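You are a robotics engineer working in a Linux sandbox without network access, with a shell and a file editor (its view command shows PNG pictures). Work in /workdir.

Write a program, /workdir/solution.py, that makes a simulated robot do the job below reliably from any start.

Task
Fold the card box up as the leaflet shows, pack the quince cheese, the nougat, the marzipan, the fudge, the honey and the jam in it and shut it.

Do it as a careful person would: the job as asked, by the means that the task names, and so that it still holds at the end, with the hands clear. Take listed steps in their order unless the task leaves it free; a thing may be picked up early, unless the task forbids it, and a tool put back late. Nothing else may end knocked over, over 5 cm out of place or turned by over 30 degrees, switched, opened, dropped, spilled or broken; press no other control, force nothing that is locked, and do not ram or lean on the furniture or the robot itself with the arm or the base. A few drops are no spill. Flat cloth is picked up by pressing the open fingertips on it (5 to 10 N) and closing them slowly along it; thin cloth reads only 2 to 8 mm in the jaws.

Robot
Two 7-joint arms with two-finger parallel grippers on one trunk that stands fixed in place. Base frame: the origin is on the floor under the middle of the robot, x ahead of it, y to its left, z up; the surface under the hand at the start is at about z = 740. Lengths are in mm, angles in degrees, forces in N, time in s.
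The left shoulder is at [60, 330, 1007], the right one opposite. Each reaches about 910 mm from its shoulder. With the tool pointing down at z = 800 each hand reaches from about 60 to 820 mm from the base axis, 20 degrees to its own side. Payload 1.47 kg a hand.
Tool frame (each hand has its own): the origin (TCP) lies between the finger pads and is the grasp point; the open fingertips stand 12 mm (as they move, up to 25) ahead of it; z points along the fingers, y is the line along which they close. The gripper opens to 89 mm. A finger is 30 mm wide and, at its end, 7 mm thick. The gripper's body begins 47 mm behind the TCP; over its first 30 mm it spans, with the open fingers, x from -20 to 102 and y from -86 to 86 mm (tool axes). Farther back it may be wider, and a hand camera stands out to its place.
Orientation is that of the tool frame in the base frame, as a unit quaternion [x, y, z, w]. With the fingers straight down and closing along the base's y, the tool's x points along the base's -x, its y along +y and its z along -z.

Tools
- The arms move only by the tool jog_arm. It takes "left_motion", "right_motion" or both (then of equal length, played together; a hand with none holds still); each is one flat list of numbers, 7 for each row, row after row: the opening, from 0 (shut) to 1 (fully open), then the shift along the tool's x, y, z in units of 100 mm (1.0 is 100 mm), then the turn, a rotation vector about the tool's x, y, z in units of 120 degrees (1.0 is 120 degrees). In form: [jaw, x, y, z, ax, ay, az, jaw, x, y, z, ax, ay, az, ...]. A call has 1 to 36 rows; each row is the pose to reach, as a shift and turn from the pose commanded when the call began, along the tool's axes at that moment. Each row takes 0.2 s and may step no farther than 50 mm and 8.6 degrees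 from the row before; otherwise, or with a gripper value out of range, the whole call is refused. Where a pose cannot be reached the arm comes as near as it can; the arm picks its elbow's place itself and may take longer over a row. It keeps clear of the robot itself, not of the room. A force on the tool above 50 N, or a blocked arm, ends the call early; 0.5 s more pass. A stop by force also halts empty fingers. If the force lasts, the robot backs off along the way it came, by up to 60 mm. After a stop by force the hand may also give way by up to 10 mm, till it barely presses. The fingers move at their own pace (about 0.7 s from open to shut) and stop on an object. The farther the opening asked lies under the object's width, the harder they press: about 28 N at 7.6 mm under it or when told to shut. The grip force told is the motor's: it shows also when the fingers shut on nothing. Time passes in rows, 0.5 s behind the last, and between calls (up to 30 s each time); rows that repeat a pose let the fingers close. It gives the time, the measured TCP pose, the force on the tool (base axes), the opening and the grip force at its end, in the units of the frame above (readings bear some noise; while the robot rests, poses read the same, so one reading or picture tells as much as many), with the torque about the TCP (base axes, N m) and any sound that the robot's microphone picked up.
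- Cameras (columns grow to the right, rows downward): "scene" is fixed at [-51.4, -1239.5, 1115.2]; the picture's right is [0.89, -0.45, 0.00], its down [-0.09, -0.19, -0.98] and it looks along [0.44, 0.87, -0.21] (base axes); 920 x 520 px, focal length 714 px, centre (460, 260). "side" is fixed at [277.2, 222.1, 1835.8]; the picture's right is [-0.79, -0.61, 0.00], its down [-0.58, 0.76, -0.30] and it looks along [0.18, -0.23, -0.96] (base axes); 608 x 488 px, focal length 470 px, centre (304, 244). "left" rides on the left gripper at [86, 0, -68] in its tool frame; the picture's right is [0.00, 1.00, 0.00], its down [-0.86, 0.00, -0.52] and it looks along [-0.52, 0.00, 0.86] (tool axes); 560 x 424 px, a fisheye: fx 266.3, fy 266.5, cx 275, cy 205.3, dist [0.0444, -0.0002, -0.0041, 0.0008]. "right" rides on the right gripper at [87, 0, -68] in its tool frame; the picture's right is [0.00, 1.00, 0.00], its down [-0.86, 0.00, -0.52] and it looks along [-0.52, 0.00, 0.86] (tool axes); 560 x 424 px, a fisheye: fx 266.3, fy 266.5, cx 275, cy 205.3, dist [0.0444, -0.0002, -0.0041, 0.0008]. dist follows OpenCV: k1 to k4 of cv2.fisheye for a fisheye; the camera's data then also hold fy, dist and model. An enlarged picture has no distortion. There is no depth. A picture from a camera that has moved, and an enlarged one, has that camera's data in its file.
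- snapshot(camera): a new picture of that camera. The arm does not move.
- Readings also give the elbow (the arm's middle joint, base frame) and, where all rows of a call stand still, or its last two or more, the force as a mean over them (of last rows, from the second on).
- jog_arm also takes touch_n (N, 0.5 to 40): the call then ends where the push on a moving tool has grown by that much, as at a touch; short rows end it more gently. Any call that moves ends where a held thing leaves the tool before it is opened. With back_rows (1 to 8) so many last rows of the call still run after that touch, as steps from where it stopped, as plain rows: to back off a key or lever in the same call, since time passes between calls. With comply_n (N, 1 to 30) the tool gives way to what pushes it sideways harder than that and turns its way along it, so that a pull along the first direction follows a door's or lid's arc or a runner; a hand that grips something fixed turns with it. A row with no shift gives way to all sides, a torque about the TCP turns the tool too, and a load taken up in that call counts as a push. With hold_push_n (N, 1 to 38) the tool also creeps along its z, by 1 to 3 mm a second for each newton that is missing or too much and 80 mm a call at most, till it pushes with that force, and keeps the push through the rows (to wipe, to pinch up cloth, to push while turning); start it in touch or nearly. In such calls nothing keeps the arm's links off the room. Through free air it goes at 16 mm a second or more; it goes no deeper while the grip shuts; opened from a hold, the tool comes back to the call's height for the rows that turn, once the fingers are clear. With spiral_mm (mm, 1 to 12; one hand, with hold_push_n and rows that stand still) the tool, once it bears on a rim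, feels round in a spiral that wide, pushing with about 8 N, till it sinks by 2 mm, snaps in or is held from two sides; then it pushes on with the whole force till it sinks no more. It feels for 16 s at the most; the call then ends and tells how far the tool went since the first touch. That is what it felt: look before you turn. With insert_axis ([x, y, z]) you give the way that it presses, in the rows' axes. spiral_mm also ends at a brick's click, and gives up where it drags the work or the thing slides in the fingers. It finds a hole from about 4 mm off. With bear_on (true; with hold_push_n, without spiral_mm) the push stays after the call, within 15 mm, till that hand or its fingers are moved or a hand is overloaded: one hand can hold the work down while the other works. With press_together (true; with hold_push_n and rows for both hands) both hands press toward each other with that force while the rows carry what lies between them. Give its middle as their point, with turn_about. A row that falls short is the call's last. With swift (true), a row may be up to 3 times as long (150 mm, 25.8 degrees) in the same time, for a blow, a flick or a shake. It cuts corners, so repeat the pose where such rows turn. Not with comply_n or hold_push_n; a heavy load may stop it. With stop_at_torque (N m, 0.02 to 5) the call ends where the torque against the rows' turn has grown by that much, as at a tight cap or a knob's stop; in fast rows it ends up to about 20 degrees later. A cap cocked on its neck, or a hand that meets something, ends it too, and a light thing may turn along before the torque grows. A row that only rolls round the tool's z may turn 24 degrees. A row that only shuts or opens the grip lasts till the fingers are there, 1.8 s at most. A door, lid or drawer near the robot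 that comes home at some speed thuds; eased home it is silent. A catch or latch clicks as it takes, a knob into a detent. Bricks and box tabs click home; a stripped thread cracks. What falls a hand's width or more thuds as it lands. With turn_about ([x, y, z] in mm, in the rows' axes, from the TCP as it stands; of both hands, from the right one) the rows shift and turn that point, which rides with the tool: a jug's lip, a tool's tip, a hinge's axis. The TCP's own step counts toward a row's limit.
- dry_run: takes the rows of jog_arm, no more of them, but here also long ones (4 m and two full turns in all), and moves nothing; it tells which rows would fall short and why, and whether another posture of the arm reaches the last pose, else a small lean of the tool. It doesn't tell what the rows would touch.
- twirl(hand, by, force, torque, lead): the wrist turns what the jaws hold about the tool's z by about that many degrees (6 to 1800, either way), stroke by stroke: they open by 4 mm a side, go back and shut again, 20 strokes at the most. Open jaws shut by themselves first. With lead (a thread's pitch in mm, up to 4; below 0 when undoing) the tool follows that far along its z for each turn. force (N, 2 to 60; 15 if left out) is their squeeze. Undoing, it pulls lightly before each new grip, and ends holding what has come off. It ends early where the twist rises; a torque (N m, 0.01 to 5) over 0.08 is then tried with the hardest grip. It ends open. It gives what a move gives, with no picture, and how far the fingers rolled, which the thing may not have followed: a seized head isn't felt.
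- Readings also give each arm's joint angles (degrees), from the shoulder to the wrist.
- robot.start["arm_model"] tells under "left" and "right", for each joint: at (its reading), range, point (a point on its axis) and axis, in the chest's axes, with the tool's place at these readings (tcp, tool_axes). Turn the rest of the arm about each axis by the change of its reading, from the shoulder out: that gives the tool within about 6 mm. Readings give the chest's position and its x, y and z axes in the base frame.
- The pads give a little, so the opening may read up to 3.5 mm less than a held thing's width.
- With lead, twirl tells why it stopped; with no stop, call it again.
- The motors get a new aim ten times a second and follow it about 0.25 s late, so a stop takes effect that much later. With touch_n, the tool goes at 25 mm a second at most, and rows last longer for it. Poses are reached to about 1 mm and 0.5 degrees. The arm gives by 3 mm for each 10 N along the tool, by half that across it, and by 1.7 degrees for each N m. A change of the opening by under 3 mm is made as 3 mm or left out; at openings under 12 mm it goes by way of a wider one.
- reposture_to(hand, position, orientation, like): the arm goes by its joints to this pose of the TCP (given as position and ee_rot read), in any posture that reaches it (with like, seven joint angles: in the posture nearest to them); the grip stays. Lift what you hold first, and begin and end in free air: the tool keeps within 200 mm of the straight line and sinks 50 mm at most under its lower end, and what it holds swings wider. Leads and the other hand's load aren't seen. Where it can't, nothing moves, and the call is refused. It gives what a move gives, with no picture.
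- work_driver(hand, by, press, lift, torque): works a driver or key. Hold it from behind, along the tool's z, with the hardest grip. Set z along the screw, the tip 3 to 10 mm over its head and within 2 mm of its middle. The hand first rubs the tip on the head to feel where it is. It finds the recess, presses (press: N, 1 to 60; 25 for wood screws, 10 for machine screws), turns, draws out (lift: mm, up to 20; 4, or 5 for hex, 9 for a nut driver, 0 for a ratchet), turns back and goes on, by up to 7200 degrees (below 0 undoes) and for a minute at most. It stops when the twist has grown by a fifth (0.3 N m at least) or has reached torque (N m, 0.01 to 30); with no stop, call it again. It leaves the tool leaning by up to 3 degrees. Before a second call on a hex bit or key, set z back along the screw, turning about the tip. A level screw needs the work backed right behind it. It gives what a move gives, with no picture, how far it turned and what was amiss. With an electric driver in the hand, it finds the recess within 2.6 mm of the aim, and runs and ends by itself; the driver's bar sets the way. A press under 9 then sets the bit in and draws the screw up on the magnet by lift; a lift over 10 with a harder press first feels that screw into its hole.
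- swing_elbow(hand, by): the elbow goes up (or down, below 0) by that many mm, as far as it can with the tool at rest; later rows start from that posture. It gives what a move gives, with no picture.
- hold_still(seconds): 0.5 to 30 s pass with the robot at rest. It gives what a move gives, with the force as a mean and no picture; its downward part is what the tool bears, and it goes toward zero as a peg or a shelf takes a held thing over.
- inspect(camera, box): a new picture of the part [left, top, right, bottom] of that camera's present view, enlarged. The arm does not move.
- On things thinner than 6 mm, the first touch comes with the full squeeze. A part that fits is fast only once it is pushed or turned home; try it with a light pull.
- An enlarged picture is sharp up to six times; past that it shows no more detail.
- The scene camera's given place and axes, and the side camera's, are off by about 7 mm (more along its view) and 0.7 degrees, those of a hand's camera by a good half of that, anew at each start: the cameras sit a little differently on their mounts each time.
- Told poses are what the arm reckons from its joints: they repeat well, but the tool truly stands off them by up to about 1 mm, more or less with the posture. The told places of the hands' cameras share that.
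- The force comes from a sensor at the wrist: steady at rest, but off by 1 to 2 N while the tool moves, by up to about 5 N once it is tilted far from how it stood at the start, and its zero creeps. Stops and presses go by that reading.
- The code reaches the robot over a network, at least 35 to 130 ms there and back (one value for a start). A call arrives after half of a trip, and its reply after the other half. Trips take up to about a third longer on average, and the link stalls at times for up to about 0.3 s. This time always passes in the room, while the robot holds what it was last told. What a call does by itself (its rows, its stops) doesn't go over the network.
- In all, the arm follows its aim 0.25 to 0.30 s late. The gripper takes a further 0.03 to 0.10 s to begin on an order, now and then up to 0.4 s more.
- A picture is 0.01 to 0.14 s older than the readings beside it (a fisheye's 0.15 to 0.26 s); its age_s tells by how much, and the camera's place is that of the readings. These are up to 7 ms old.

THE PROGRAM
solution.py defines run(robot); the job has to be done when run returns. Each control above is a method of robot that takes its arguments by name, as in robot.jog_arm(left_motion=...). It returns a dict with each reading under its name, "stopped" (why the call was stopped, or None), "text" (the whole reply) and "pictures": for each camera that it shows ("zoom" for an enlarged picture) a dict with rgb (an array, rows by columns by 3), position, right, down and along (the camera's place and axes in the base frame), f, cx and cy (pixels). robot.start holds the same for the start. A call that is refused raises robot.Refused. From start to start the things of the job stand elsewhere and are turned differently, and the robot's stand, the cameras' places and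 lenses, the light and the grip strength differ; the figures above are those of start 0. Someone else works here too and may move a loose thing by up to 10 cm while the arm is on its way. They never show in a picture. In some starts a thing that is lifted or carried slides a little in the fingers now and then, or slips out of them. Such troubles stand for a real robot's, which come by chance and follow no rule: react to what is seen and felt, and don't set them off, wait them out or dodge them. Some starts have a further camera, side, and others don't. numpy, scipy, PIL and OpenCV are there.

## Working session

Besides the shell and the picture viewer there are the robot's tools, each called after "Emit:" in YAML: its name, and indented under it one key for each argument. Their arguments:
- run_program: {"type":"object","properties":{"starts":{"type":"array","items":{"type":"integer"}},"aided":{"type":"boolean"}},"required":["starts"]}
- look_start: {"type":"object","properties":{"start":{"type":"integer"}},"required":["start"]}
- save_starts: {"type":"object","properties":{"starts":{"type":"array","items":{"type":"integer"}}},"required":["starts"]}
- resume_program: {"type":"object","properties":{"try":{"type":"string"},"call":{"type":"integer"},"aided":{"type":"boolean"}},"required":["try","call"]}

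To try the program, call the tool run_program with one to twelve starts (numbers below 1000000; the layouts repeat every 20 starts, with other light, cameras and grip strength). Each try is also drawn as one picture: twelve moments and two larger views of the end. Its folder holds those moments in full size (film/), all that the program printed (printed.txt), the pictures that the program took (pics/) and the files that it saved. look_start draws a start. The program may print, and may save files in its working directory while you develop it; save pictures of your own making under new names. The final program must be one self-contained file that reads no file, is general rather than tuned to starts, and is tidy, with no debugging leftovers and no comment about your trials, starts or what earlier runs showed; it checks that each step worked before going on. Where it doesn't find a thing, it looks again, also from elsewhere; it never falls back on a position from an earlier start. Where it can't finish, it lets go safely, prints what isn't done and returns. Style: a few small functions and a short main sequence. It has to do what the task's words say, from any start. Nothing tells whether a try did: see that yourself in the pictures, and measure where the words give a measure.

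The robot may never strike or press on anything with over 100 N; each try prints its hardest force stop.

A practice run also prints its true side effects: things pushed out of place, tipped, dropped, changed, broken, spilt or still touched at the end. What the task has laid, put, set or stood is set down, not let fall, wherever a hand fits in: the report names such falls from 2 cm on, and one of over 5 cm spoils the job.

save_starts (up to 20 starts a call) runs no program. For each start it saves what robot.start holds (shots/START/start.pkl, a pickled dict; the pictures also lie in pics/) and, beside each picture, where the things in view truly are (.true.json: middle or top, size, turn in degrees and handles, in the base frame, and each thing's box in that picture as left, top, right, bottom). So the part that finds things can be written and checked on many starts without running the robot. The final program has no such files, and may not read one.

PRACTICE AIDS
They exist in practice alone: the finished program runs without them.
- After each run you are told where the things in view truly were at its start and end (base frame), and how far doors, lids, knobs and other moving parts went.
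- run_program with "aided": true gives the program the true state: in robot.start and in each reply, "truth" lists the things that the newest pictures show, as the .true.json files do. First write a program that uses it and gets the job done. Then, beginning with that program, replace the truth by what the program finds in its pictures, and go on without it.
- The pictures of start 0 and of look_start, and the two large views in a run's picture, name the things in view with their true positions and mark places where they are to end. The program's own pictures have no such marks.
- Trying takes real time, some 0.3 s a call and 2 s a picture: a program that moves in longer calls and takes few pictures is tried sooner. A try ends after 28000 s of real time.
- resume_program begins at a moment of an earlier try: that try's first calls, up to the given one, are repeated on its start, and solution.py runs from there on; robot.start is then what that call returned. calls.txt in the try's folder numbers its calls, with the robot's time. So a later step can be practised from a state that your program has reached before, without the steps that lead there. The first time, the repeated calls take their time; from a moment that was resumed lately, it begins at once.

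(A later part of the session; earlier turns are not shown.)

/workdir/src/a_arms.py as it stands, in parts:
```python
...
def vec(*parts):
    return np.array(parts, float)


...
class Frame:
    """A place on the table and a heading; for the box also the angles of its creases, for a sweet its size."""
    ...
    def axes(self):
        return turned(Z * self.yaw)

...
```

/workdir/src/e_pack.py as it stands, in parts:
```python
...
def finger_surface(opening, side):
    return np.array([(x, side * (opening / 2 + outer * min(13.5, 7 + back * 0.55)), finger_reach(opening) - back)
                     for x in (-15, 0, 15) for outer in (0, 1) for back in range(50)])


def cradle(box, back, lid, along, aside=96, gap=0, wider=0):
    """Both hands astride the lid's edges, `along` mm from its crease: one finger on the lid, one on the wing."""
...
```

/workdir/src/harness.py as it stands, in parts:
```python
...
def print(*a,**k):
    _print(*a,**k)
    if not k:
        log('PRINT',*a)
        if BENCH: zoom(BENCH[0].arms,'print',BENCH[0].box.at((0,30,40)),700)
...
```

Emit:
resume_program:
  try: "069_start44"
  call: 425
  aided: true

```text
start 44: the program ran to its end; ended at 1370 s after 299 calls; force stops 2, the hardest at 60 N; side effects: sweets jam was dropped, not set down; jam was let fall 5 cm into its place; picture: runs/073_start44/film.png
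truly, at the start (base frame, mm): card box middle [466.0, -213.0, 741.0], turned 21.0 degrees; quince cheese middle [538.0, 416.0, 750.0], turned 67.0 degrees; card box inside top [465.0, -211.0, 743.0], turned 21.0 degrees; nougat middle [376.0, 282.0, 749.0], turned -29.0 degrees; marzipan middle [634.0, 63.0, 749.0], turned -160.0 degrees; fudge middle [372.0, -470.0, 750.0], turned 27.0 degrees; honey middle [481.0, -515.0, 751.0], turned 162.0 degrees; jam middle [586.0, -492.0, 751.0], turned -115.0 degrees; card box lid flap middle [345.0, 101.0, 741.0], turned to 0.0 degrees (shut 90.0, open 0.0); card box left front ear middle [385.0, -370.0, 741.0], turned to -0.0 degrees (shut 90.0, open 0.0); card box lid middle [383.0, 1.0, 741.0], turned to -0.0 degrees (shut 90.0, open 0.0); card box left side middle [342.0, -261.0, 741.0], turned to 0.0 degrees (shut 90.0, open 0.0); card box right lid wing middle [496.0, 48.0, 741.0], turned to 0.0 degrees (shut 90.0, open 0.0); card box front wall middle [508.0, -323.0, 741.0], turned to -0.0 degrees (shut 90.0, open 0.0); card box wall top middle [518.0, -349.0, 741.0], turned to -0.0 degrees (shut 90.0, open 0.0); card box inner wall middle [528.0, -376.0, 741.0], turned to -0.0 degrees (shut 90.0, open 0.0)
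truly, at the end (base frame, mm): card box middle [320.0, 47.0, 741.0], turned -95.0 degrees; quince cheese middle [347.0, -12.0, 753.0], turned -9.0 degrees; card box inside top [322.0, 47.0, 743.0], turned -95.0 degrees; nougat middle [363.0, 47.0, 752.0], turned -96.0 degrees; marzipan middle [343.0, 107.0, 752.0], turned 88.0 degrees; fudge middle [279.0, 112.0, 765.0], turned -2.0 degrees; honey middle [267.0, 50.0, 767.0], turned 173.0 degrees; jam middle [279.0, -11.0, 754.0], turned -122.0 degrees; card box left lid wing middle [331.0, 149.0, 773.0], turned to 88.1 degrees (shut 90.0, open 0.0); card box left side middle [330.0, 153.0, 767.0], turned to 90.8 degrees (shut 90.0, open 0.0); card box left back ear middle [412.0, 117.0, 767.0], turned to 97.4 degrees (shut 90.0, open 0.0); card box lid middle [324.0, 47.0, 793.0], turned to 89.2 degrees (shut 90.0, open 0.0); card box wall top middle [232.0, 56.0, 792.0], turned to 90.7 degrees (shut 90.0, open 0.0); card box right lid wing middle [311.0, -55.0, 773.0], turned to 88.2 degrees (shut 90.0, open 0.0); card box right side middle [310.0, -58.0, 767.0], turned to 91.2 degrees (shut 90.0, open 0.0); card box lid flap middle [241.0, 55.0, 772.0], turned to 96.7 degrees (shut 90.0, open 0.0)
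truly, parts that move: card box lid flap turns from 90 (shut) to 0 (open) degrees: 0 at the start, 0 to 97.4 on the way, 96.7 at the end; card box left front ear turns from 90 (shut) to 0 (open) degrees: -0 at the start, -0 to -0 on the way, -0 at the end; card box lid turns from 90 (shut) to 0 (open) degrees: -0 at the start, -0 to 89.2 on the way, 89.2 at the end; card box left side turns from 90 (shut) to 0 (open) degrees: 0 at the start, 0 to 91.5 on the way, 90.8 at the end; card box right lid wing turns from 90 (shut) to 0 (open) degrees: 0 at the start, 0 to 102.5 on the way, 88.2 at the end; card box front wall turns from 90 (shut) to 0 (open) degrees: -0 at the start, -0 to 89.5 on the way, 89.5 at the end; card box wall top turns from 90 (shut) to 0 (open) degrees: -0 at the start, -0 to 90.7 on the way, 90.7 at the end; card box inner wall turns from 90 (shut) to 0 (open) degrees: -0 at the start, -0 to 89 on the way, 88.5 at the end
Interrupted: test drop
Interrupted: test drop
Interrupted: test drop
Interrupted: stopped in row 13 (left hand): the force on the tool passed its limit at 53 N (the readings are from after the stop); the commanded pose is now the measured one
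Interrupted: stopped in row 10 (left hand): the force on the tool passed its limit at 60 N (the readings are from after the stop); the commanded pose is now the measured one
```

```bash
cd /workdir; grep -E "^(GRASP|SWEETS|PRINT|LOOK|EXC)|stopped|TILT" runs/073_start44/log.txt | cut -c1-150 | tail -n +13 | head -70
```

```text
SWEETS #58  fud(370,-472)y28e(2,2)-1
GRASP fudge right yaw208 w44 lean0 slack16 aside0 room59 awk-74 (491,-27,0)
PRINT Interrupted: test drop
LOOK #73 0.96 box(399.6,18.4,739.6)y-90.3 err(-1.6,-0.6)
SWEETS #77  fud(364,-67)y172 EDGE tilt90e(0,3)+0
GRASP fudge right yaw262 w56 lean0 slack9 aside-12 room2 awk167 (85,-35,3)
#80 t984 pick:1132 | (399,20)y-90  | L:w0 R:w64 stopped in row 2 (right hand): the force on the tool changed by as muc
#86 t1000 carry:1147 | (399,20)y-90  | L:w0 R:w55 stopped in row 3 (right hand): the force on the tool changed by as muc
LOOK #94 0.95 box(399.8,18.3,739.6)y-90.4 err(-1.7,-0.8)
SWEETS #98  fud(364,-300)y0 EDGE tilt90e(4,1)+0
GRASP fudge right yaw180 w20 lean0 slack16 aside0 room182 awk-68 (318,-34,0)
#105 t1036 carry:1147 | (399,20)y-90  | L:w0 R:w20 stopped in row 2 (right hand): the force on the tool changed by as muc
LOOK #113 0.95 box(399.6,18.3,739.6)y-90.3 err(-1.7,-0.6)
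SWEETS #117  hon(480,-518)y0e(1,3)
GRASP honey right yaw270 w48 lean0 slack16 aside0 room43 awk-80 (536,83,0)
PRINT Interrupted: test drop
LOOK #132 0.97 box(399.8,18.4,739.6)y-90.4 err(-1.6,-0.8)
SWEETS #136  hon(366,-64)y168 EDGE tilt87e(-2,4)
GRASP honey right yaw258 w48 lean0 slack16 aside-6 room4 awk39 (83,-33,3)
#145 t1112 carry:1147 | (399,20)y-90  | L:w0 R:w47 stopped in row 3 (right hand): the force on the tool changed by as muc
LOOK #153 0.95 box(399.9,18.3,739.6)y-90.4 err(-1.7,-0.9)
SWEETS #157  hon(366,-299)y0 EDGE tilt87e(2,1)
GRASP honey right yaw180 w22 lean0 slack16 aside0 room181 awk-68 (318,-32,0)
#163 t1147 carry:1147 | (399,20)y-90  | L:w0 R:w22 stopped in row 3 (right hand): the force on the tool changed by as muc
LOOK #171 0.95 box(399.7,18.5,739.6)y-90.3 err(-1.5,-0.7)
SWEETS #175  jam(584,-495)y0e(2,3)
GRASP jam right yaw270 w48 lean0 slack16 aside0 room397 awk-80 (512,187,0)
PRINT Interrupted: test drop
LOOK #190 0.95 box(399.6,18.5,739.6)y-90.4 err(-1.5,-0.6)
SWEETS #194  jam(361,-59)y0e(1,2)
GRASP jam right yaw270 w48 lean0 slack9 aside0 room4 awk11 (77,-38,3)
#197 t1205 pick:1132 | (399,20)y-90  | L:w0 R:w57 stopped in row 2 (right hand): the force on the tool changed by as muc
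#202 t1214 carry:1147 | (399,20)y-90  | L:w0 R:w48 stopped in row 3 (right hand): the force on the tool changed by as muc
LOOK #210 0.94 box(398.7,18.0,739.6)y-90.7 err(-2.0,-0.7)
SWEETS #213  qui(446,-33)y0e(-3,0)-1 jam(362,-42)y0e(-3,2) nou(439,23)y0e(-1,2)-1 fud(361,81)y0 EDGE tilt90e(-4,-0)-1 hon(362,17)y176 EDGE tilt87e(-3,
LOOK #219 0.96 box(398.4,18.0,739.6)y-90.8 err(-2.0,-0.4) bw=35 lid=8
#224 t1254 shut_lid:1306 | (398,19)y-91 TILT1 bw=81 Lw=101 lid=10 Rw=100 | L:e(0,4,1)F(0,8,-1)w36 R:e(1,-4,1)F(-1,-7,-0)w36 
#225 t1257 shut_lid:1308 | (396,20)y-91 Lbe=99 Lw=89 lid=50 Rbe=97 Rw=95 | L:F(-1,5,-4)w52 R:F(-2,-2,2)w44 stopped in row 13 (left hand): the force on
PRINT Interrupted: stopped in row 13 (left hand): the force on the tool passed its limit at 53 N (the readings are from after the stop); the commanded
LOOK #246 0.85 box(386.5,29.6,739.6)y-95.7 err(-1.3,-0.6) Rw=64/62 Lw=59/60 bw=41 lid=24/24
#252 t1297 shut_lid:1308 | (380,30)y-95 Lbe=100 Lw=85 lid=48 Rbe=98 Rw=88 | L:F(-1,2,-0)w48 R:F(-2,-2,0)w51 stopped in row 10 (left hand): the force o
PRINT Interrupted: stopped in row 10 (left hand): the force on the tool passed its limit at 60 N (the readings are from after the stop); the commanded
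LOOK #273 0.84 box(371.7,41.1,739.6)y-99.0 err(-2.0,0.0) Rw=62/62 Lw=60/60 bw=41 lid=26/26
LOOK #292 0.74 box(318.0,45.5,739.6)y-95.7 err(-1.7,1.9) Rw=90/88 Lw=90/88 bw=88 lid=95/89
```

```bash
cd /workdir && awk '/^#19[5-9] |^#20[0-3] |^#22[0-9] |^#24[7-9] |^#25[0-3] |^#2[78][0-9] /' runs/073_start44/log.txt | cut -c1-230; grep -E "shut_lid" runs/069_start44/log.txt | cut -c1-200; awk '/^#224 /,/^#227 /' runs/073_start44/full.txt | cut -c1-200 | grep -v "chest\|pictures\|torque"; ls runs/073_start44/z*
```

```text
#195 t1199 pick:1129 T | (399,20)y-90  | L:w0 R:w43 
#196 t1202 pick:1131 | (399,20)y-90  | L:w0 R:w57 
#197 t1205 pick:1132 | (399,20)y-90  | L:w0 R:w57 stopped in row 2 (right hand): the force on the tool changed by as muc
#198 t1206 pick:1134 | (399,20)y-90  | L:w0 R:w48 
#199 t1207 carry:1147 | (399,20)y-90  | L:w0 R:e(-2,-0,0)w48 
#200 t1208 carry:1147 | (399,20)y-90  | L:w0 R:e(-1,0,0)w48 
#201 t1210 carry:1147 | (399,20)y-90  | L:w0 R:w48 
#202 t1214 carry:1147 | (399,20)y-90  | L:w0 R:w48 stopped in row 3 (right hand): the force on the tool changed by as muc
#203 t1216 set_down:1162 | (398,20)y-90  | L:w0 R:w54 
#220 t1244 shut_lid:1303 T | (398,20)y-90  | L:w0 R:w0 
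#221 t1246 shut_lid:1303 T | (398,20)y-90  | L:w0 R:w0 
#222 t1248 shut_lid:1304 | (398,20)y-90  | L:w55 R:w55 
#223 t1250 shut_lid:1305 | (398,19)y-91  | L:e(0,0,1)F(0,2,0)w55 R:w55 
#224 t1254 shut_lid:1306 | (398,19)y-91 TILT1 bw=81 Lw=101 lid=10 Rw=100 | L:e(0,4,1)F(0,8,-1)w36 R:e(1,-4,1)F(-1,-7,-0)w36 
#225 t1257 shut_lid:1308 | (396,20)y-91 Lbe=99 Lw=89 lid=50 Rbe=97 Rw=95 | L:F(-1,5,-4)w52 R:F(-2,-2,2)w44 stopped in row 13 (left hand): the force on the tool passed its limit 
#228 t1260 rest:615 | (397,20)y-91 Lw=86 Rbe=96 | L:e(2,-2,1)w66 R:F(-1,-2,1)w43 
#247 t1286 shut_lid:1303 T | (386,31)y-95 bw=40 | L:w0 R:w0 
#248 t1287 shut_lid:1303 T | (386,31)y-95  | L:w0 R:w0 
#249 t1290 shut_lid:1304 | (386,31)y-95  | L:w45 R:w45 
#250 t1291 shut_lid:1305 | (386,30)y-96 Lw=66 Rw=68 | L:F(-0,3,-0)w45 R:F(-1,-2,0)w45 
#251 t1294 shut_lid:1306 | (380,30)y-96 Lw=100 lid=30 Rw=102 | L:e(0,3,-0)F(0,6,-1)w36 R:e(0,-3,0)F(-1,-6,-1)w34 
#252 t1297 shut_lid:1308 | (380,30)y-95 Lbe=100 Lw=85 lid=48 Rbe=98 Rw=88 | L:F(-1,2,-0)w48 R:F(-2,-2,0)w51 stopped in row 10 (left hand): the force on the tool passed its limit 
#274 t1324 shut_lid:1303 T | (372,43)y-98 bw=41 | L:w0 R:w0 
#275 t1326 shut_lid:1303 T | (372,43)y-98  | L:w0 R:w0 
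#276 t1328 shut_lid:1304 | (372,43)y-98  | L:w44 R:w44 
#277 t1329 shut_lid:1305 | (372,42)y-99 Lw=67 Rw=66 | L:F(0,2,-0)w44 R:F(-1,-2,0)w44 
#278 t1332 shut_lid:1306 | (351,45)y-99 Lw=101 lid=29 Rw=102 | L:e(-0,3,-1)F(0,6,-2)w34 R:e(-0,-2,0)F(-1,-6,0)w34 
#279 t1335 shut_lid:1308 | (347,47)y-98 bw=88 Lw=106 Ls=92 lid=66 Rw=99 | L:F(-0,3,0)w44 R:F(-2,-2,2)w43 
#280 t1336 shut_lid:1310 | (346,46)y-98 Lw=89 Rw=90 | L:w67 R:w67 
#281 t1338 shut_lid:1311 | (320,47)y-95 lid=89 | L:F(0,1,1)w74 R:w74 
#282 t1340 shut_lid:1312 | (320,47)y-95  | L:w74 R:w74 
#283 t1342 rest:615 | (320,47)y-95 bw=91 | L:w74 R:w74 
#285 t1346 rest:616 | (320,47)y-95  | L:w0 R:w74 
#285 t1346 rest:616 T | (320,47)y-95  | L:w0 R:w74 
#286 t1348 rest:615 | (320,47)y-95  | L:w0 R:w74 
#288 t1352 rest:616 | (320,47)y-95  | L:w0 R:w0 
#288 t1352 rest:616 T | (320,47)y-95  | L:w0 R:w0 
#543 t1062 shut_lid:1258 T | (399,20)y-90  | L:w0 R:w0 
#544 t1063 shut_lid:1258 T | (399,20)y-90  | L:w0 R:w0 
#545 t1066 shut_lid:1259 | (399,20)y-90  | L:w55 R:w56 
#546 t1068 shut_lid:1260 | (399,20)y-90  | L:w55 R:w56 
#547 t1072 shut_lid:1261 | (399,18)y-90 TILT1 Lw=99 lid=10 Rw=101 | L:e(1,4,0)F(0,7,-2)w36 R:e(1,-5,0)F(-1,-6,-0)w36 
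#548 t1075 shut_lid:1263 | (398,19)y-90 Lw=100 Ls=92 lid=70 Rw=103 | L:e(1,1,1)F(-0,4,1)w44 R:F(-1,-3,-0)w43 
#549 t1077 shut_lid:1265 | (398,19)y-90 Lw=90 Rw=90 | L:w67 R:w67 
#550 t1079 shut_lid:1266 | (389,19)y-89 lid=89 | L:F(1,0,2)w75 R:w75 
#551 t1080 shut_lid:1267 | (389,19)y-89  | L:w75 R:w75 
#224 jog_arm time_s: 1253.6
left_position: [507.3, 129.0, 938.4]
left_ee_rot: [0.858, 0.345, -0.259, 0.28]
left_ft_force: [0.1, 7.6, -1.4]
left_gripper_width: 36.0
left_gripper_force: 2.9
left_joint angles: [15.9, 13.6, -11.0, 111.8, 46.9, 76.4, 28.0]
left_elbow: [177.1, 307.0, 1279.8]
right_position: [505.1, -95.4, 937.8]
right_ee_rot: [0.853, -0.358, -0.254, -0.283]
right_ft_force: [-0.7, -7.1, -0.5]
right_gripper_width: 35.6
right_gripper_force: 2.5
right_joint angles: [21.8, 13.2, -12.8, 113.0, 49.8, 72.6, 30.9]
right_elbow: [173.0, -297.1, 1280.9]
left joints allow a turn about the tool's z of: [200.0, -150.0]
right joints allow a turn about the tool's z of: [140.0, -210.0]
#225 jog_arm time_s: 1257.0
left_position: [425.1, 120.8, 865.1]
left_ee_rot: [0.928, 0.109, -0.114, 0.338]
left_ft_force: [-1.1, 5.3, -4.4]
left_gripper_width: 51.6
left_gripper_force: 4.8
left_joint angles: [18.5, 2.4, -6.4, 138.3, 54.9, 54.9, -13.8]
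left_elbow: [122.8, 315.0, 1298.1]
right_position: [421.6, -82.5, 863.6]
right_ee_rot: [0.927, -0.125, -0.109, -0.336]
right_ft_force: [-1.8, -1.6, 1.6]
right_gripper_width: 43.6
right_gripper_force: 4.5
right_joint angles: [25.4, 2.8, -6.9, 138.4, 59.2, 50.0, -10.5]
right_elbow: [122.9, -306.8, 1296.9]
left joints allow a turn about the tool's z of: [160.0, -180.0]
right joints allow a turn about the tool's z of: [180.0, -160.0]
stops so far: 1, the hardest at 53 N
stopped in row 13 (left hand): the force on the tool passed its limit at 53 N (the readings are from after the stop); the commanded pose is now the measured one
#226 snapshot taken
#227 inspect 2.64 times; it has an f, cx and cy of its own
runs/073_start44/z_066_print.png
runs/073_start44/z_125_print.png
runs/073_start44/z_183_print.png
runs/073_start44/z_227_print.png
runs/073_start44/z_254_print.png
```

View /workdir/runs/073_start44/z_226_print.png

```text
The path /workdir/runs/073_start44/z_226_print.png does not exist. Please provide a valid path.
```

View /workdir/runs/073_start44/z_227_print.png

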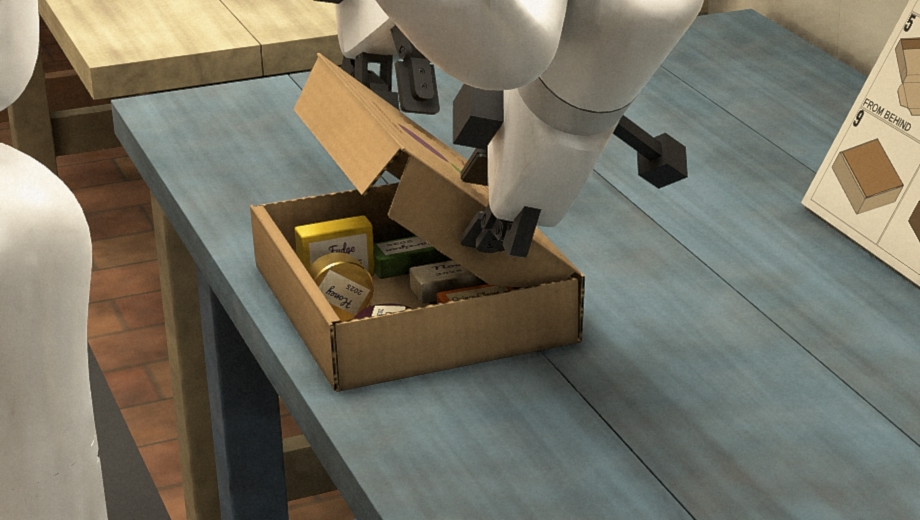

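```bash
cd /workdir && for r in runs/06[4-9]*; do echo $r; grep -E "^LOOK" $r/log.txt | grep "bw=" | tail -2 | head -1 | cut -c1-120; grep -E "shut_lid" $r/log.txt | sed -n '5,8p' | cut -c1-150; done
```

```text
runs/064_start0
LOOK #569 0.78 box(432.7,14.3,740.3)y-89.2 err(-1.6,2.3) Rw=90/88 Lw=90/88 bw=87 lid=86/91
#537 t1046 shut_lid:1243 | (451,19)y-91 TILT2 Lw=101 lid=10 Rw=97 | L:e(1,4,-1)F(-0,6,-1)w36 R:e(1,-3,-0)F(0,-6,0)w36 
#538 t1049 shut_lid:1245 | (452,18)y-91 Lbe=94 lid=74 Rw=99 | L:e(-0,3,0)F(-0,5,1)w42 R:e(-0,-2,0)F(-0,-5,1)w41 
#539 t1050 shut_lid:1247 | (452,18)y-91 Lw=88 Rw=88 | L:w67 R:w67 
#540 t1053 shut_lid:1248 | (444,18)y-90 lid=89 | L:F(-0,1,2)w75 R:w74 
runs/064_start18
LOOK #546 0.80 box(281.3,21.8,739.8)y-89.9 err(0.8,-0.3) bw=37 lid=7
#551 t1046 shut_lid:1243 | (283,21)y-90 Lw=101 lid=10 Rw=102 | L:e(-0,2,-0)F(1,7,1)w37 R:e(0,-2,-0)F(2,-5,-1)w38 
#552 t1050 shut_lid:1245 | (285,21)y-90 Ls=92 lid=69 Rw=105 Rs=92 | L:F(0,2,2)w43 R:F(0,-2,1)w44 
#553 t1051 shut_lid:1247 | (285,20)y-89 Lw=89 lid=71 Rw=90 | L:F(-0,1,2)w67 R:F(2,-0,-0)w67 
#554 t1054 shut_lid:1248 | (269,20)y-89 lid=89 | L:F(0,1,2)w74 R:w74 
runs/065_start21
runs/065_start24
LOOK #606 0.88 box(400.2,19.9,740.2)y-90.3 err(-0.1,-0.2) bw=36 lid=7
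#611 t1219 shut_lid:1248 | (403,19)y-90 Lw=99 lid=12 Rw=100 | L:e(-0,3,1)F(0,6,-0)w37 R:e(1,-3,1)F(2,-8,1)w36 
#612 t1222 shut_lid:1250 | (404,20)y-90 Lbe=94 Lw=101 lid=74 Rbe=94 | L:e(-1,1,1)F(0,4,2)w42 R:e(-0,-2,0)F(2,-6,0)w42 
#613 t1224 shut_lid:1252 | (404,20)y-90 Lw=88 Rw=88 | L:w67 R:F(1,-2,1)w67 
#614 t1226 shut_lid:1253 | (400,20)y-90 lid=89 | L:F(1,0,1)w74 R:F(2,-2,0)w74 
runs/065_start29
LOOK #565 0.75 box(411.2,18.6,740.3)y-90.1 err(-1.4,0.8) bw=34 lid=8
#570 t1086 shut_lid:1248 | (413,19)y-90 TILT1 Lw=100 lid=9 Rw=98 | L:e(0,3,-0)F(0,2,-2)w36 R:e(1,-3,0)F(-1,-6,-2)w36 
#571 t1090 shut_lid:1250 | (414,19)y-90 Lbe=95 lid=74 Rbe=95 | L:e(-0,2,-0)F(-0,2,-2)w42 R:e(-0,-2,0)F(-1,-5,1)w44 
#572 t1092 shut_lid:1252 | (414,19)y-90 Lw=88 Rw=88 | L:F(-0,-3,-1)w67 R:w67 
#573 t1094 shut_lid:1253 | (409,19)y-90 lid=89 | L:F(-0,-2,-1)w75 R:w75 
runs/065_start39
LOOK #570 0.75 box(453.2,20.8,740.7)y-89.6 err(1.8,0.8) bw=36 lid=6
#575 t1111 shut_lid:1248 | (457,19)y-90 TILT1 Lw=93 lid=9 Rw=101 | L:e(0,3,-0)F(0,6,0)w37 R:e(1,-3,1)F(2,-4,-1)w38 
#576 t1114 shut_lid:1250 | (459,20)y-89 Lw=95 lid=70 | L:e(-0,3,1)F(-0,5,0)w43 R:e(0,-3,2)F(1,-4,0)w41 
#577 t1117 shut_lid:1252 | (459,20)y-89 Lw=88 Rw=88 | L:w67 R:F(1,1,1)w68 
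#578 t1120 shut_lid:1253 | (426,18)y-92 lid=90 Rbe=100 | L:w75 R:w75 
runs/069_start21
LOOK #599 0.78 box(392.9,17.9,740.0)y-89.9 err(-0.1,2.1) bw=37 lid=7
#604 t1130 shut_lid:1261 | (396,18)y-90 Lw=96 lid=11 Rw=100 | L:e(1,4,0)F(1,7,-2)w37 R:e(1,-4,0)F(-0,-6,-1)w36 
#605 t1134 shut_lid:1263 | (397,18)y-90 Lw=100 Ls=92 lid=72 Rs=92 | L:e(-1,1,1)F(1,4,-1)w44 R:e(0,-2,0)F(-1,-4,1)w42 
#606 t1136 shut_lid:1265 | (397,18)y-90 Lw=90 Rw=90 | L:w68 R:w68 
#607 t1138 shut_lid:1266 | (391,18)y-90 lid=89 | L:w74 R:w74 
runs/069_start26
LOOK #608 0.75 box(430.9,19.9,740.3)y-90.1 err(0.9,1.1) bw=36 lid=8
#613 t1202 shut_lid:1261 | (434,19)y-90 TILT1 bw=82 Lw=96 lid=10 Rw=100 | L:e(1,4,1)F(0,5,-0)w36 R:e(-0,-3,-0)F(0,-5,-1)w37 
#614 t1206 shut_lid:1263 | (434,19)y-89 lid=70 Rw=102 | L:e(-1,2,0)F(-1,4,-0)w42 R:e(-1,-2,1)F(0,-4,1)w43 
#615 t1208 shut_lid:1265 | (434,19)y-90 Lw=90 Rw=90 | L:w66 R:w67 
#616 t1211 shut_lid:1266 | (430,20)y-90 lid=89 | L:w76 R:F(0,-0,2)w74 
runs/069_start44
LOOK #542 0.95 box(399.3,18.7,739.6)y-90.4 err(-1.3,-0.3) bw=35 lid=9
#547 t1072 shut_lid:1261 | (399,18)y-90 TILT1 Lw=99 lid=10 Rw=101 | L:e(1,4,0)F(0,7,-2)w36 R:e(1,-5,0)F(-1,-6,-0)w36 
#548 t1075 shut_lid:1263 | (398,19)y-90 Lw=100 Ls=92 lid=70 Rw=103 | L:e(1,1,1)F(-0,4,1)w44 R:F(-1,-3,-0)w43 
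#549 t1077 shut_lid:1265 | (398,19)y-90 Lw=90 Rw=90 | L:w67 R:w67 
#550 t1079 shut_lid:1266 | (389,19)y-89 lid=89 | L:F(1,0,2)w75 R:w75 
runs/069_start45
LOOK #475 0.93 box(427.2,-112.1,740.5)y-0.3 err(-0.2,-0.9) bw=42 lid=4/6
```

```bash
cd /workdir && cat > tmp/t40.py <<'E'
exec(open('/workdir/dev/off.py').read())
box=Frame(vec(0,0,0),0)
def show(back,lid,along,**k):
    p=cradle(box,back,lid,along,**k)['right']; o=''
    for side in (1,-1):
        P=finger_surface(p.opening,side)@p.axes.T+p.p
        low=P[P[:,2].argmin()]; over=P[(P[:,0]>104)&(P[:,0]<109)]; inn=P[P[:,0].argmin()]
        o+=f' | low{low} innermost{inn} over wall z={over[:,2].min() if len(over) else 0:.1f}'
    print(back,lid,along,k,f'w{p.opening:.0f}',o)
for lid in (36,48,54,60,66,72): show(88,lid,110)
for lid in (60,72,80,90): show(88,lid,110,wider=25)
for al in (120,130,140): show(88,72,al)
E
python3 tmp/t40.py; sed -n '/^#225 /,/^#226 /p' runs/073_start44/full.txt | head -3; grep "^650 " runs/073_start44/calls.txt | cut -c1-300
```

```text
88 36 110 {} w36  | low[110.   32.8 112.3] innermost[ 96.   12.4 130.6] over wall z=115.4 | low[ 79.5  56.  131.1] innermost[ 65.5  35.6 149.4] over wall z=160.0
88 48 110 {} w37  | low[108.1  21.9  96.6] innermost[ 96.   -1.4 112.7] over wall z=96.6 | low[ 74.2  40.8 117.9] innermost[ 62.2  17.5 134. ] over wall z=0.0
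88 54 110 {} w38  | low[107.4  16.7  86.9] innermost[ 96.   -7.5 102.2] over wall z=86.9 | low[ 72.3  34.5 109.6] innermost[ 60.9  10.3 124.9] over wall z=0.0
88 60 110 {} w40  | low[106.8  12.7  76.7] innermost[ 96.  -12.3  91. ] over wall z=76.7 | low[ 70.4  29.1 100.8] innermost[ 59.6   4.1 115.1] over wall z=0.0
88 66 110 {} w41  | low[106.1   9.9  66.1] innermost[ 96.  -15.9  79.5] over wall z=66.1 | low[68.5 24.9 91.5] innermost[ 58.4  -1.  104.9] over wall z=0.0
88 72 110 {} w42  | low[105.4   8.3  55.2] innermost[ 96.  -18.3  67.6] over wall z=55.2 | low[66.5 21.7 81.8] innermost[57.1 -4.9 94.3] over wall z=0.0
88 60 110 {'wider': 25} w65  | low[126.8   4.4  63.4] innermost[116.  -20.6  77.8] over wall z=0.0 | low[ 70.9  29.7 100.4] innermost[ 60.1   4.6 114.8] over wall z=0.0
88 72 110 {'wider': 25} w67  | low[125.4   3.1  41. ] innermost[116.  -23.4  53.5] over wall z=0.0 | low[66.7 23.4 81.2] innermost[57.3 -3.2 93.7] over wall z=0.0
88 80 110 {'wider': 25} w70  | low[124.3   6.   29. ] innermost[116.  -22.3  37.8] over wall z=0.0 | low[60.9 18.6 71.2] innermost[52.6 -9.8 80. ] over wall z=0.0
88 90 110 {'wider': 25} w74  | low[122.5  11.9  15.5] innermost[116.  -17.9  19.8] over wall z=0.0 | low[52.7 14.  57. ] innermost[ 46.3 -15.8  61.4] over wall z=0.0
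88 72 120 {} w42  | low[105.4  -1.1  58.6] innermost[ 96.  -27.7  71.1] over wall z=58.6 | low[66.5 12.3 85.2] innermost[ 57.1 -14.3  97.7] over wall z=0.0
88 72 130 {} w42  | low[105.4 -10.5  62. ] innermost[ 96.  -37.   74.5] over wall z=62.0 | low[66.5  2.9 88.7] innermost[ 57.1 -23.7 101.1] over wall z=0.0
88 72 140 {} w42  | low[105.4 -19.9  65.4] innermost[ 96.  -46.4  77.9] over wall z=65.4 | low[66.5 -6.5 92.1] innermost[ 57.1 -33.  104.5] over wall z=0.0
#225 jog_arm time_s: 1257.0
left_position: [425.1, 120.8, 865.1]
left_ee_rot: [0.928, 0.109, -0.114, 0.338]
650 1257.0 s jog_arm
```

```bash
cd /workdir; ls; wc -l src/*
```

```text
__pycache__
dev
pics
runs
shots
solution.py
src
start0
tmp
   258 src/a_arms.py
   309 src/b_vision.py
   136 src/c_bench.py
   322 src/d_fold.py
   336 src/e_pack.py
    18 src/exp.py
   110 src/harness.py
     1 src/model.py
     1 src/state.py
  1491 total
```

```bash
cd /workdir; cat src/a_arms.py
```

```text
"""Fold the card box, pack the six sweets and shut the lid.

Places on the box are (u, v, z): u across it, v from its middle toward the lid, z over the table.
"""
import re
from contextlib import suppress
from dataclasses import dataclass, field, replace
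from itertools import product

import cv2
import numpy as np
from scipy.optimize import least_squares
from scipy.spatial.transform import Rotation

U, V, Z = np.eye(3)
SIDE = {'left': 1, 'right': -1}
OPEN = 88.9
NO_PUSH = np.zeros(3)
POINTING_DOWN = np.diag([-1.0, 1.0, -1.0])


class Failed(Exception):
    """A step did not work."""


# ---------------------------------------------------------------- geometry

def vec(*parts):
    return np.array(parts, float)


def cos_sin(degrees):
    return np.cos(np.radians(degrees)), np.sin(np.radians(degrees))


def turned(rotvec):
    return Rotation.from_rotvec(rotvec, degrees=True).as_matrix()


def arc(out, degrees):
    """The level direction `out`, swung up by that angle."""
    c, s = cos_sin(degrees)
    return out * c + Z * s


def finger_reach(opening):
    """How far the fingertips stand ahead of the TCP."""
    return np.sqrt(55 ** 2 - (opening / 2 - 9) ** 2) - 30


@dataclass
class Pose:
    """A hand's place, axes and opening, and the force that it is to exert there."""
    p: np.ndarray
    axes: np.ndarray
    opening: float
    push: np.ndarray = field(default_factory=NO_PUSH.copy)

    def shifted(self, by):
        return replace(self, p=self.p + by, push=NO_PUSH)

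    def toward(self, other, part):
        turn = Rotation.from_matrix(self.axes.T @ other.axes).as_rotvec(degrees=True)
        return Pose(self.p + (other.p - self.p) * part, self.axes @ turned(turn * part),
                    self.opening + (other.opening - self.opening) * part)


@dataclass
class Frame:
    """A place on the table and a heading; for the box also the angles of its creases, for a sweet its size."""
    origin: np.ndarray
    yaw: float = 0.0
    folds: dict = field(default_factory=dict)
    size: tuple = ()

    @property
    def axes(self):
        return turned(Z * self.yaw)

    def at(self, points):
        return self.origin + np.asarray(points, float) @ self.axes.T

    def local(self, points):
        return (points - self.origin) @ self.axes

    def gap(self, points, length, width, radius=0):
        """How far these points are outside a rectangle with round corners, seen from above; below 0 inside."""
        beyond = abs(self.local(points)[..., :2]) - (length / 2 - radius, width / 2 - radius)
        return np.linalg.norm(np.maximum(beyond, 0), axis=-1) + np.minimum(beyond.max(axis=-1), 0) - radius

    def folded(self, folds):
        return replace(self, folds={**self.folds, **folds})

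    def toward(self, other, part):
        return replace(self, origin=self.origin + (other.origin - self.origin) * part,
                       yaw=self.yaw + (other.yaw - self.yaw) * part)

    def pose(self, tip, yaw=0, lean=(0, 0), opening=0, pad=(0, 0, 0), push=NO_PUSH):
        """Fingertips at `tip`, or with `pad` only the finger on that side; the hand leans toward +u, +v."""
        axes = self.axes @ turned([-lean[1], lean[0], 0]) @ turned(Z * yaw) @ POINTING_DOWN
        finger = np.sign(axes[:, 1] @ self.axes @ pad)
        offset = vec(0, finger * opening / 2, finger_reach(opening))
        return Pose(self.at(tip) - axes @ offset, axes, opening, self.axes @ push)


# ---------------------------------------------------------------- arms

def other_hand(hand):
    return 'left' if hand == 'right' else 'right'


def shoulder(hand):
    return vec(60, 330 * SIDE[hand])


def shoulder_angle(hand, pose):
    ahead, aside = (pose.p - 250 * pose.axes[:, 2])[:2] - shoulder(hand)
    return np.degrees(np.arctan2(-SIDE[hand] * aside, ahead))


def wrist_angle(hand, pose):
    """About what the last joint reads in this pose; it ends at 175 degrees either way."""
    yaw = np.degrees(np.arctan2(pose.axes[1, 0] + pose.axes[0, 1], pose.axes[0, 0] - pose.axes[1, 1])) + 180
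    return (shoulder_angle(hand, pose) + SIDE[hand] * yaw) % 360 - 180


class Arms:
    """Moves the hands through poses in the base frame, allowing for the arms' give."""

    def __init__(self, robot):
        self.robot = robot
        self.reading = robot.start
        self.model = robot.start['arm_model']
        self.sent = {hand: self.measured(hand) for hand in SIDE}
        self.aim = dict(self.sent)
        self.clicks = 0

    def measured(self, hand):
        axes = Rotation.from_quat(self.reading[hand + '_ee_rot']).as_matrix()
        return Pose(vec(*self.reading[hand + '_position']), axes, self.reading[hand + '_gripper_width'])

    def force(self, hand):
        return vec(*self.reading[hand + '_ft_force'])

    def holds(self, hand):
        opening, force = self.reading[hand + '_gripper_width'], self.reading[hand + '_gripper_force']
        return opening > 1.5 and (force > 3 or opening > self.sent[hand].opening + 2)

    def give(self, hand, push):
        """How far the arm yields when it exerts this force."""
        model = self.model[hand]
        turns = np.subtract(self.reading[hand + '_joint angles'], model['at'])
        axes, shift, joints = np.eye(3), np.zeros(3), []
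        for axis, point, turn in zip(np.array(model['axis']), np.array(model['point']), turns):
            joints.append((axes @ axis, axes @ point + shift))
            step = turned(axis * turn)
            axes, shift = axes @ step, shift + axes @ (point - step @ point)
        tcp = axes @ model['tcp'] + shift
        levers = np.array([np.cross(axis, tcp - point) for axis, point in joints])
        return 1e-6 * levers.T @ levers @ push + push * min(0.26, 8.8 / (np.linalg.norm(push) + 1e-9))

    def rows(self, ways, speed):
        """Cuts the hands' ways, played together, into rows that hold a pose for each hand."""
        rows = [dict(self.sent)]
        for i in range(max(map(len, ways.values()))):
            start, end, count = rows[-1], dict(rows[-1]), 1
            for hand, way in ways.items():
                self.aim[hand] = pose = way[min(i, len(way) - 1)]
                end[hand] = pose.shifted(self.give(hand, pose.push))
                turn = np.degrees(Rotation.from_matrix(start[hand].axes.T @ pose.axes).magnitude())
                count = max(count, np.linalg.norm(end[hand].p - start[hand].p) / (0.2 * speed), turn / 8.4)
            count = int(np.ceil(count - 1e-6))
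            rows += [{hand: start[hand].toward(end[hand], k / count) for hand in SIDE} for k in range(1, count + 1)]
        return rows[1:]

    def motion(self, hand, rows):
        base, numbers = self.sent[hand], []
        for pose in (row[hand] for row in rows):
            turn = Rotation.from_matrix(base.axes.T @ pose.axes).as_rotvec(degrees=True)
            numbers += [np.clip(pose.opening / OPEN, 0, 1), *(pose.p - base.p) @ base.axes / 100, *turn / 120]
        return [float(number) for number in numbers]

    def go(self, ways, speed=200, touch=None, carrying=False):
        """Moves each named hand through its pose or poses. With `touch` (N), tells whether it met something."""
        rows = self.rows({hand: way if isinstance(way, list) else [way] for hand, way in ways.items()}, speed)
        hands = list(ways)
        while rows:
            part = rows[:36]
            orders = {hand + '_motion': self.motion(hand, part) for hand in hands}
            self.note(self.robot.jog_arm(**orders, **({'touch_n': touch} if touch else {})))
            stopped = self.reading['stopped'] or ''
            if not stopped and 'out of reach' not in self.reading['text']:
                self.sent, rows = dict(part[-1]), rows[36:]
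                continue
            self.sent = {hand: self.stopped_at(hand, part[-1][hand].opening) for hand in SIDE}
            if 'left the tool' in stopped and not carrying:
                rows, hands = rows[int(re.search(r'row (\d+)', stopped)[1]) - 1:], list(SIDE)
                rows = [{hand: self.sent[hand].toward(rows[0][hand], 0.5) for hand in SIDE}] + rows
                continue
            self.aim = {hand: replace(self.sent[hand], push=self.aim[hand].push * Z * 0.6) for hand in SIDE}
            if touch and 'changed by' in stopped:
                return True
            raise Failed(stopped or 'a pose is out of reach')
        return False

    def stopped_at(self, hand, opening):
        """The pose that the robot commands after a stop; a pressing hand still presses a little."""
        pose = replace(self.measured(hand), opening=opening)
        return pose.shifted(self.give(hand, -self.force(hand)) * self.presses(hand))

    def presses(self, hand):
        return self.aim[hand].push[2] < -8

    def note(self, reading):
        self.reading = reading
        self.clicks += reading['text'].count('click')

    def travel(self, hand, pose):
        """Goes through free air to this pose, elbow up, and sets the opening there."""
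        like = [shoulder_angle(hand, pose), 0, 0, 120, 0, 60, np.clip(wrist_angle(hand, pose), -170, 170)]
        try:
            self.reading = self.robot.reposture_to(
                hand=hand, position=pose.p.tolist(), orientation=Rotation.from_matrix(pose.axes).as_quat().tolist(),
                like=[float(angle) for angle in like])
        except self.robot.Refused as refusal:
            raise Failed(str(refusal))
        there = self.measured(hand) if self.reading['stopped'] else pose
        self.sent[hand] = self.aim[hand] = replace(there, opening=self.sent[hand].opening)
        if self.reading['stopped']:
            raise Failed(self.reading['stopped'])
        if abs(self.measured(hand).opening - pose.opening) > 4:
            self.go({hand: pose})

    def swing(self, hand, pose):
        """A way to this pose that keeps off the shoulder and turns the way round that the wrist allows."""
        start = self.sent[hand]
        turn = SIDE[hand] * (wrist_angle(hand, pose) - shoulder_angle(hand, pose)
                             - wrist_angle(hand, start) + shoulder_angle(hand, start))
        unturned = replace(pose, axes=turned(-Z * turn) @ pose.axes)
        way = []
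        for part in (0.2, 0.4, 0.6, 0.8):
            step = start.toward(unturned, part)
            out = vec(*step.p[:2] - shoulder(hand), 0)
            way.append(Pose(step.p + out * max(0, 245 / np.linalg.norm(out) - 1),
                            turned(Z * turn * part) @ step.axes, step.opening))
        return way + [pose]

    def wait(self, seconds):
        self.note(self.robot.hold_still(seconds=seconds))

    def rise(self, hand, z):
        """Stops pushing, lets go of what the hand holds and goes straight up."""
        pose = self.aim[hand].shifted(0)
        way = [pose]
        if self.holds(hand):
            pose = replace(pose, opening=min(OPEN, self.measured(hand).opening + 14))
            way += [pose] * 4
        self.go({hand: way + [pose.shifted(Z * max(1, z - pose.p[2]))]})
```

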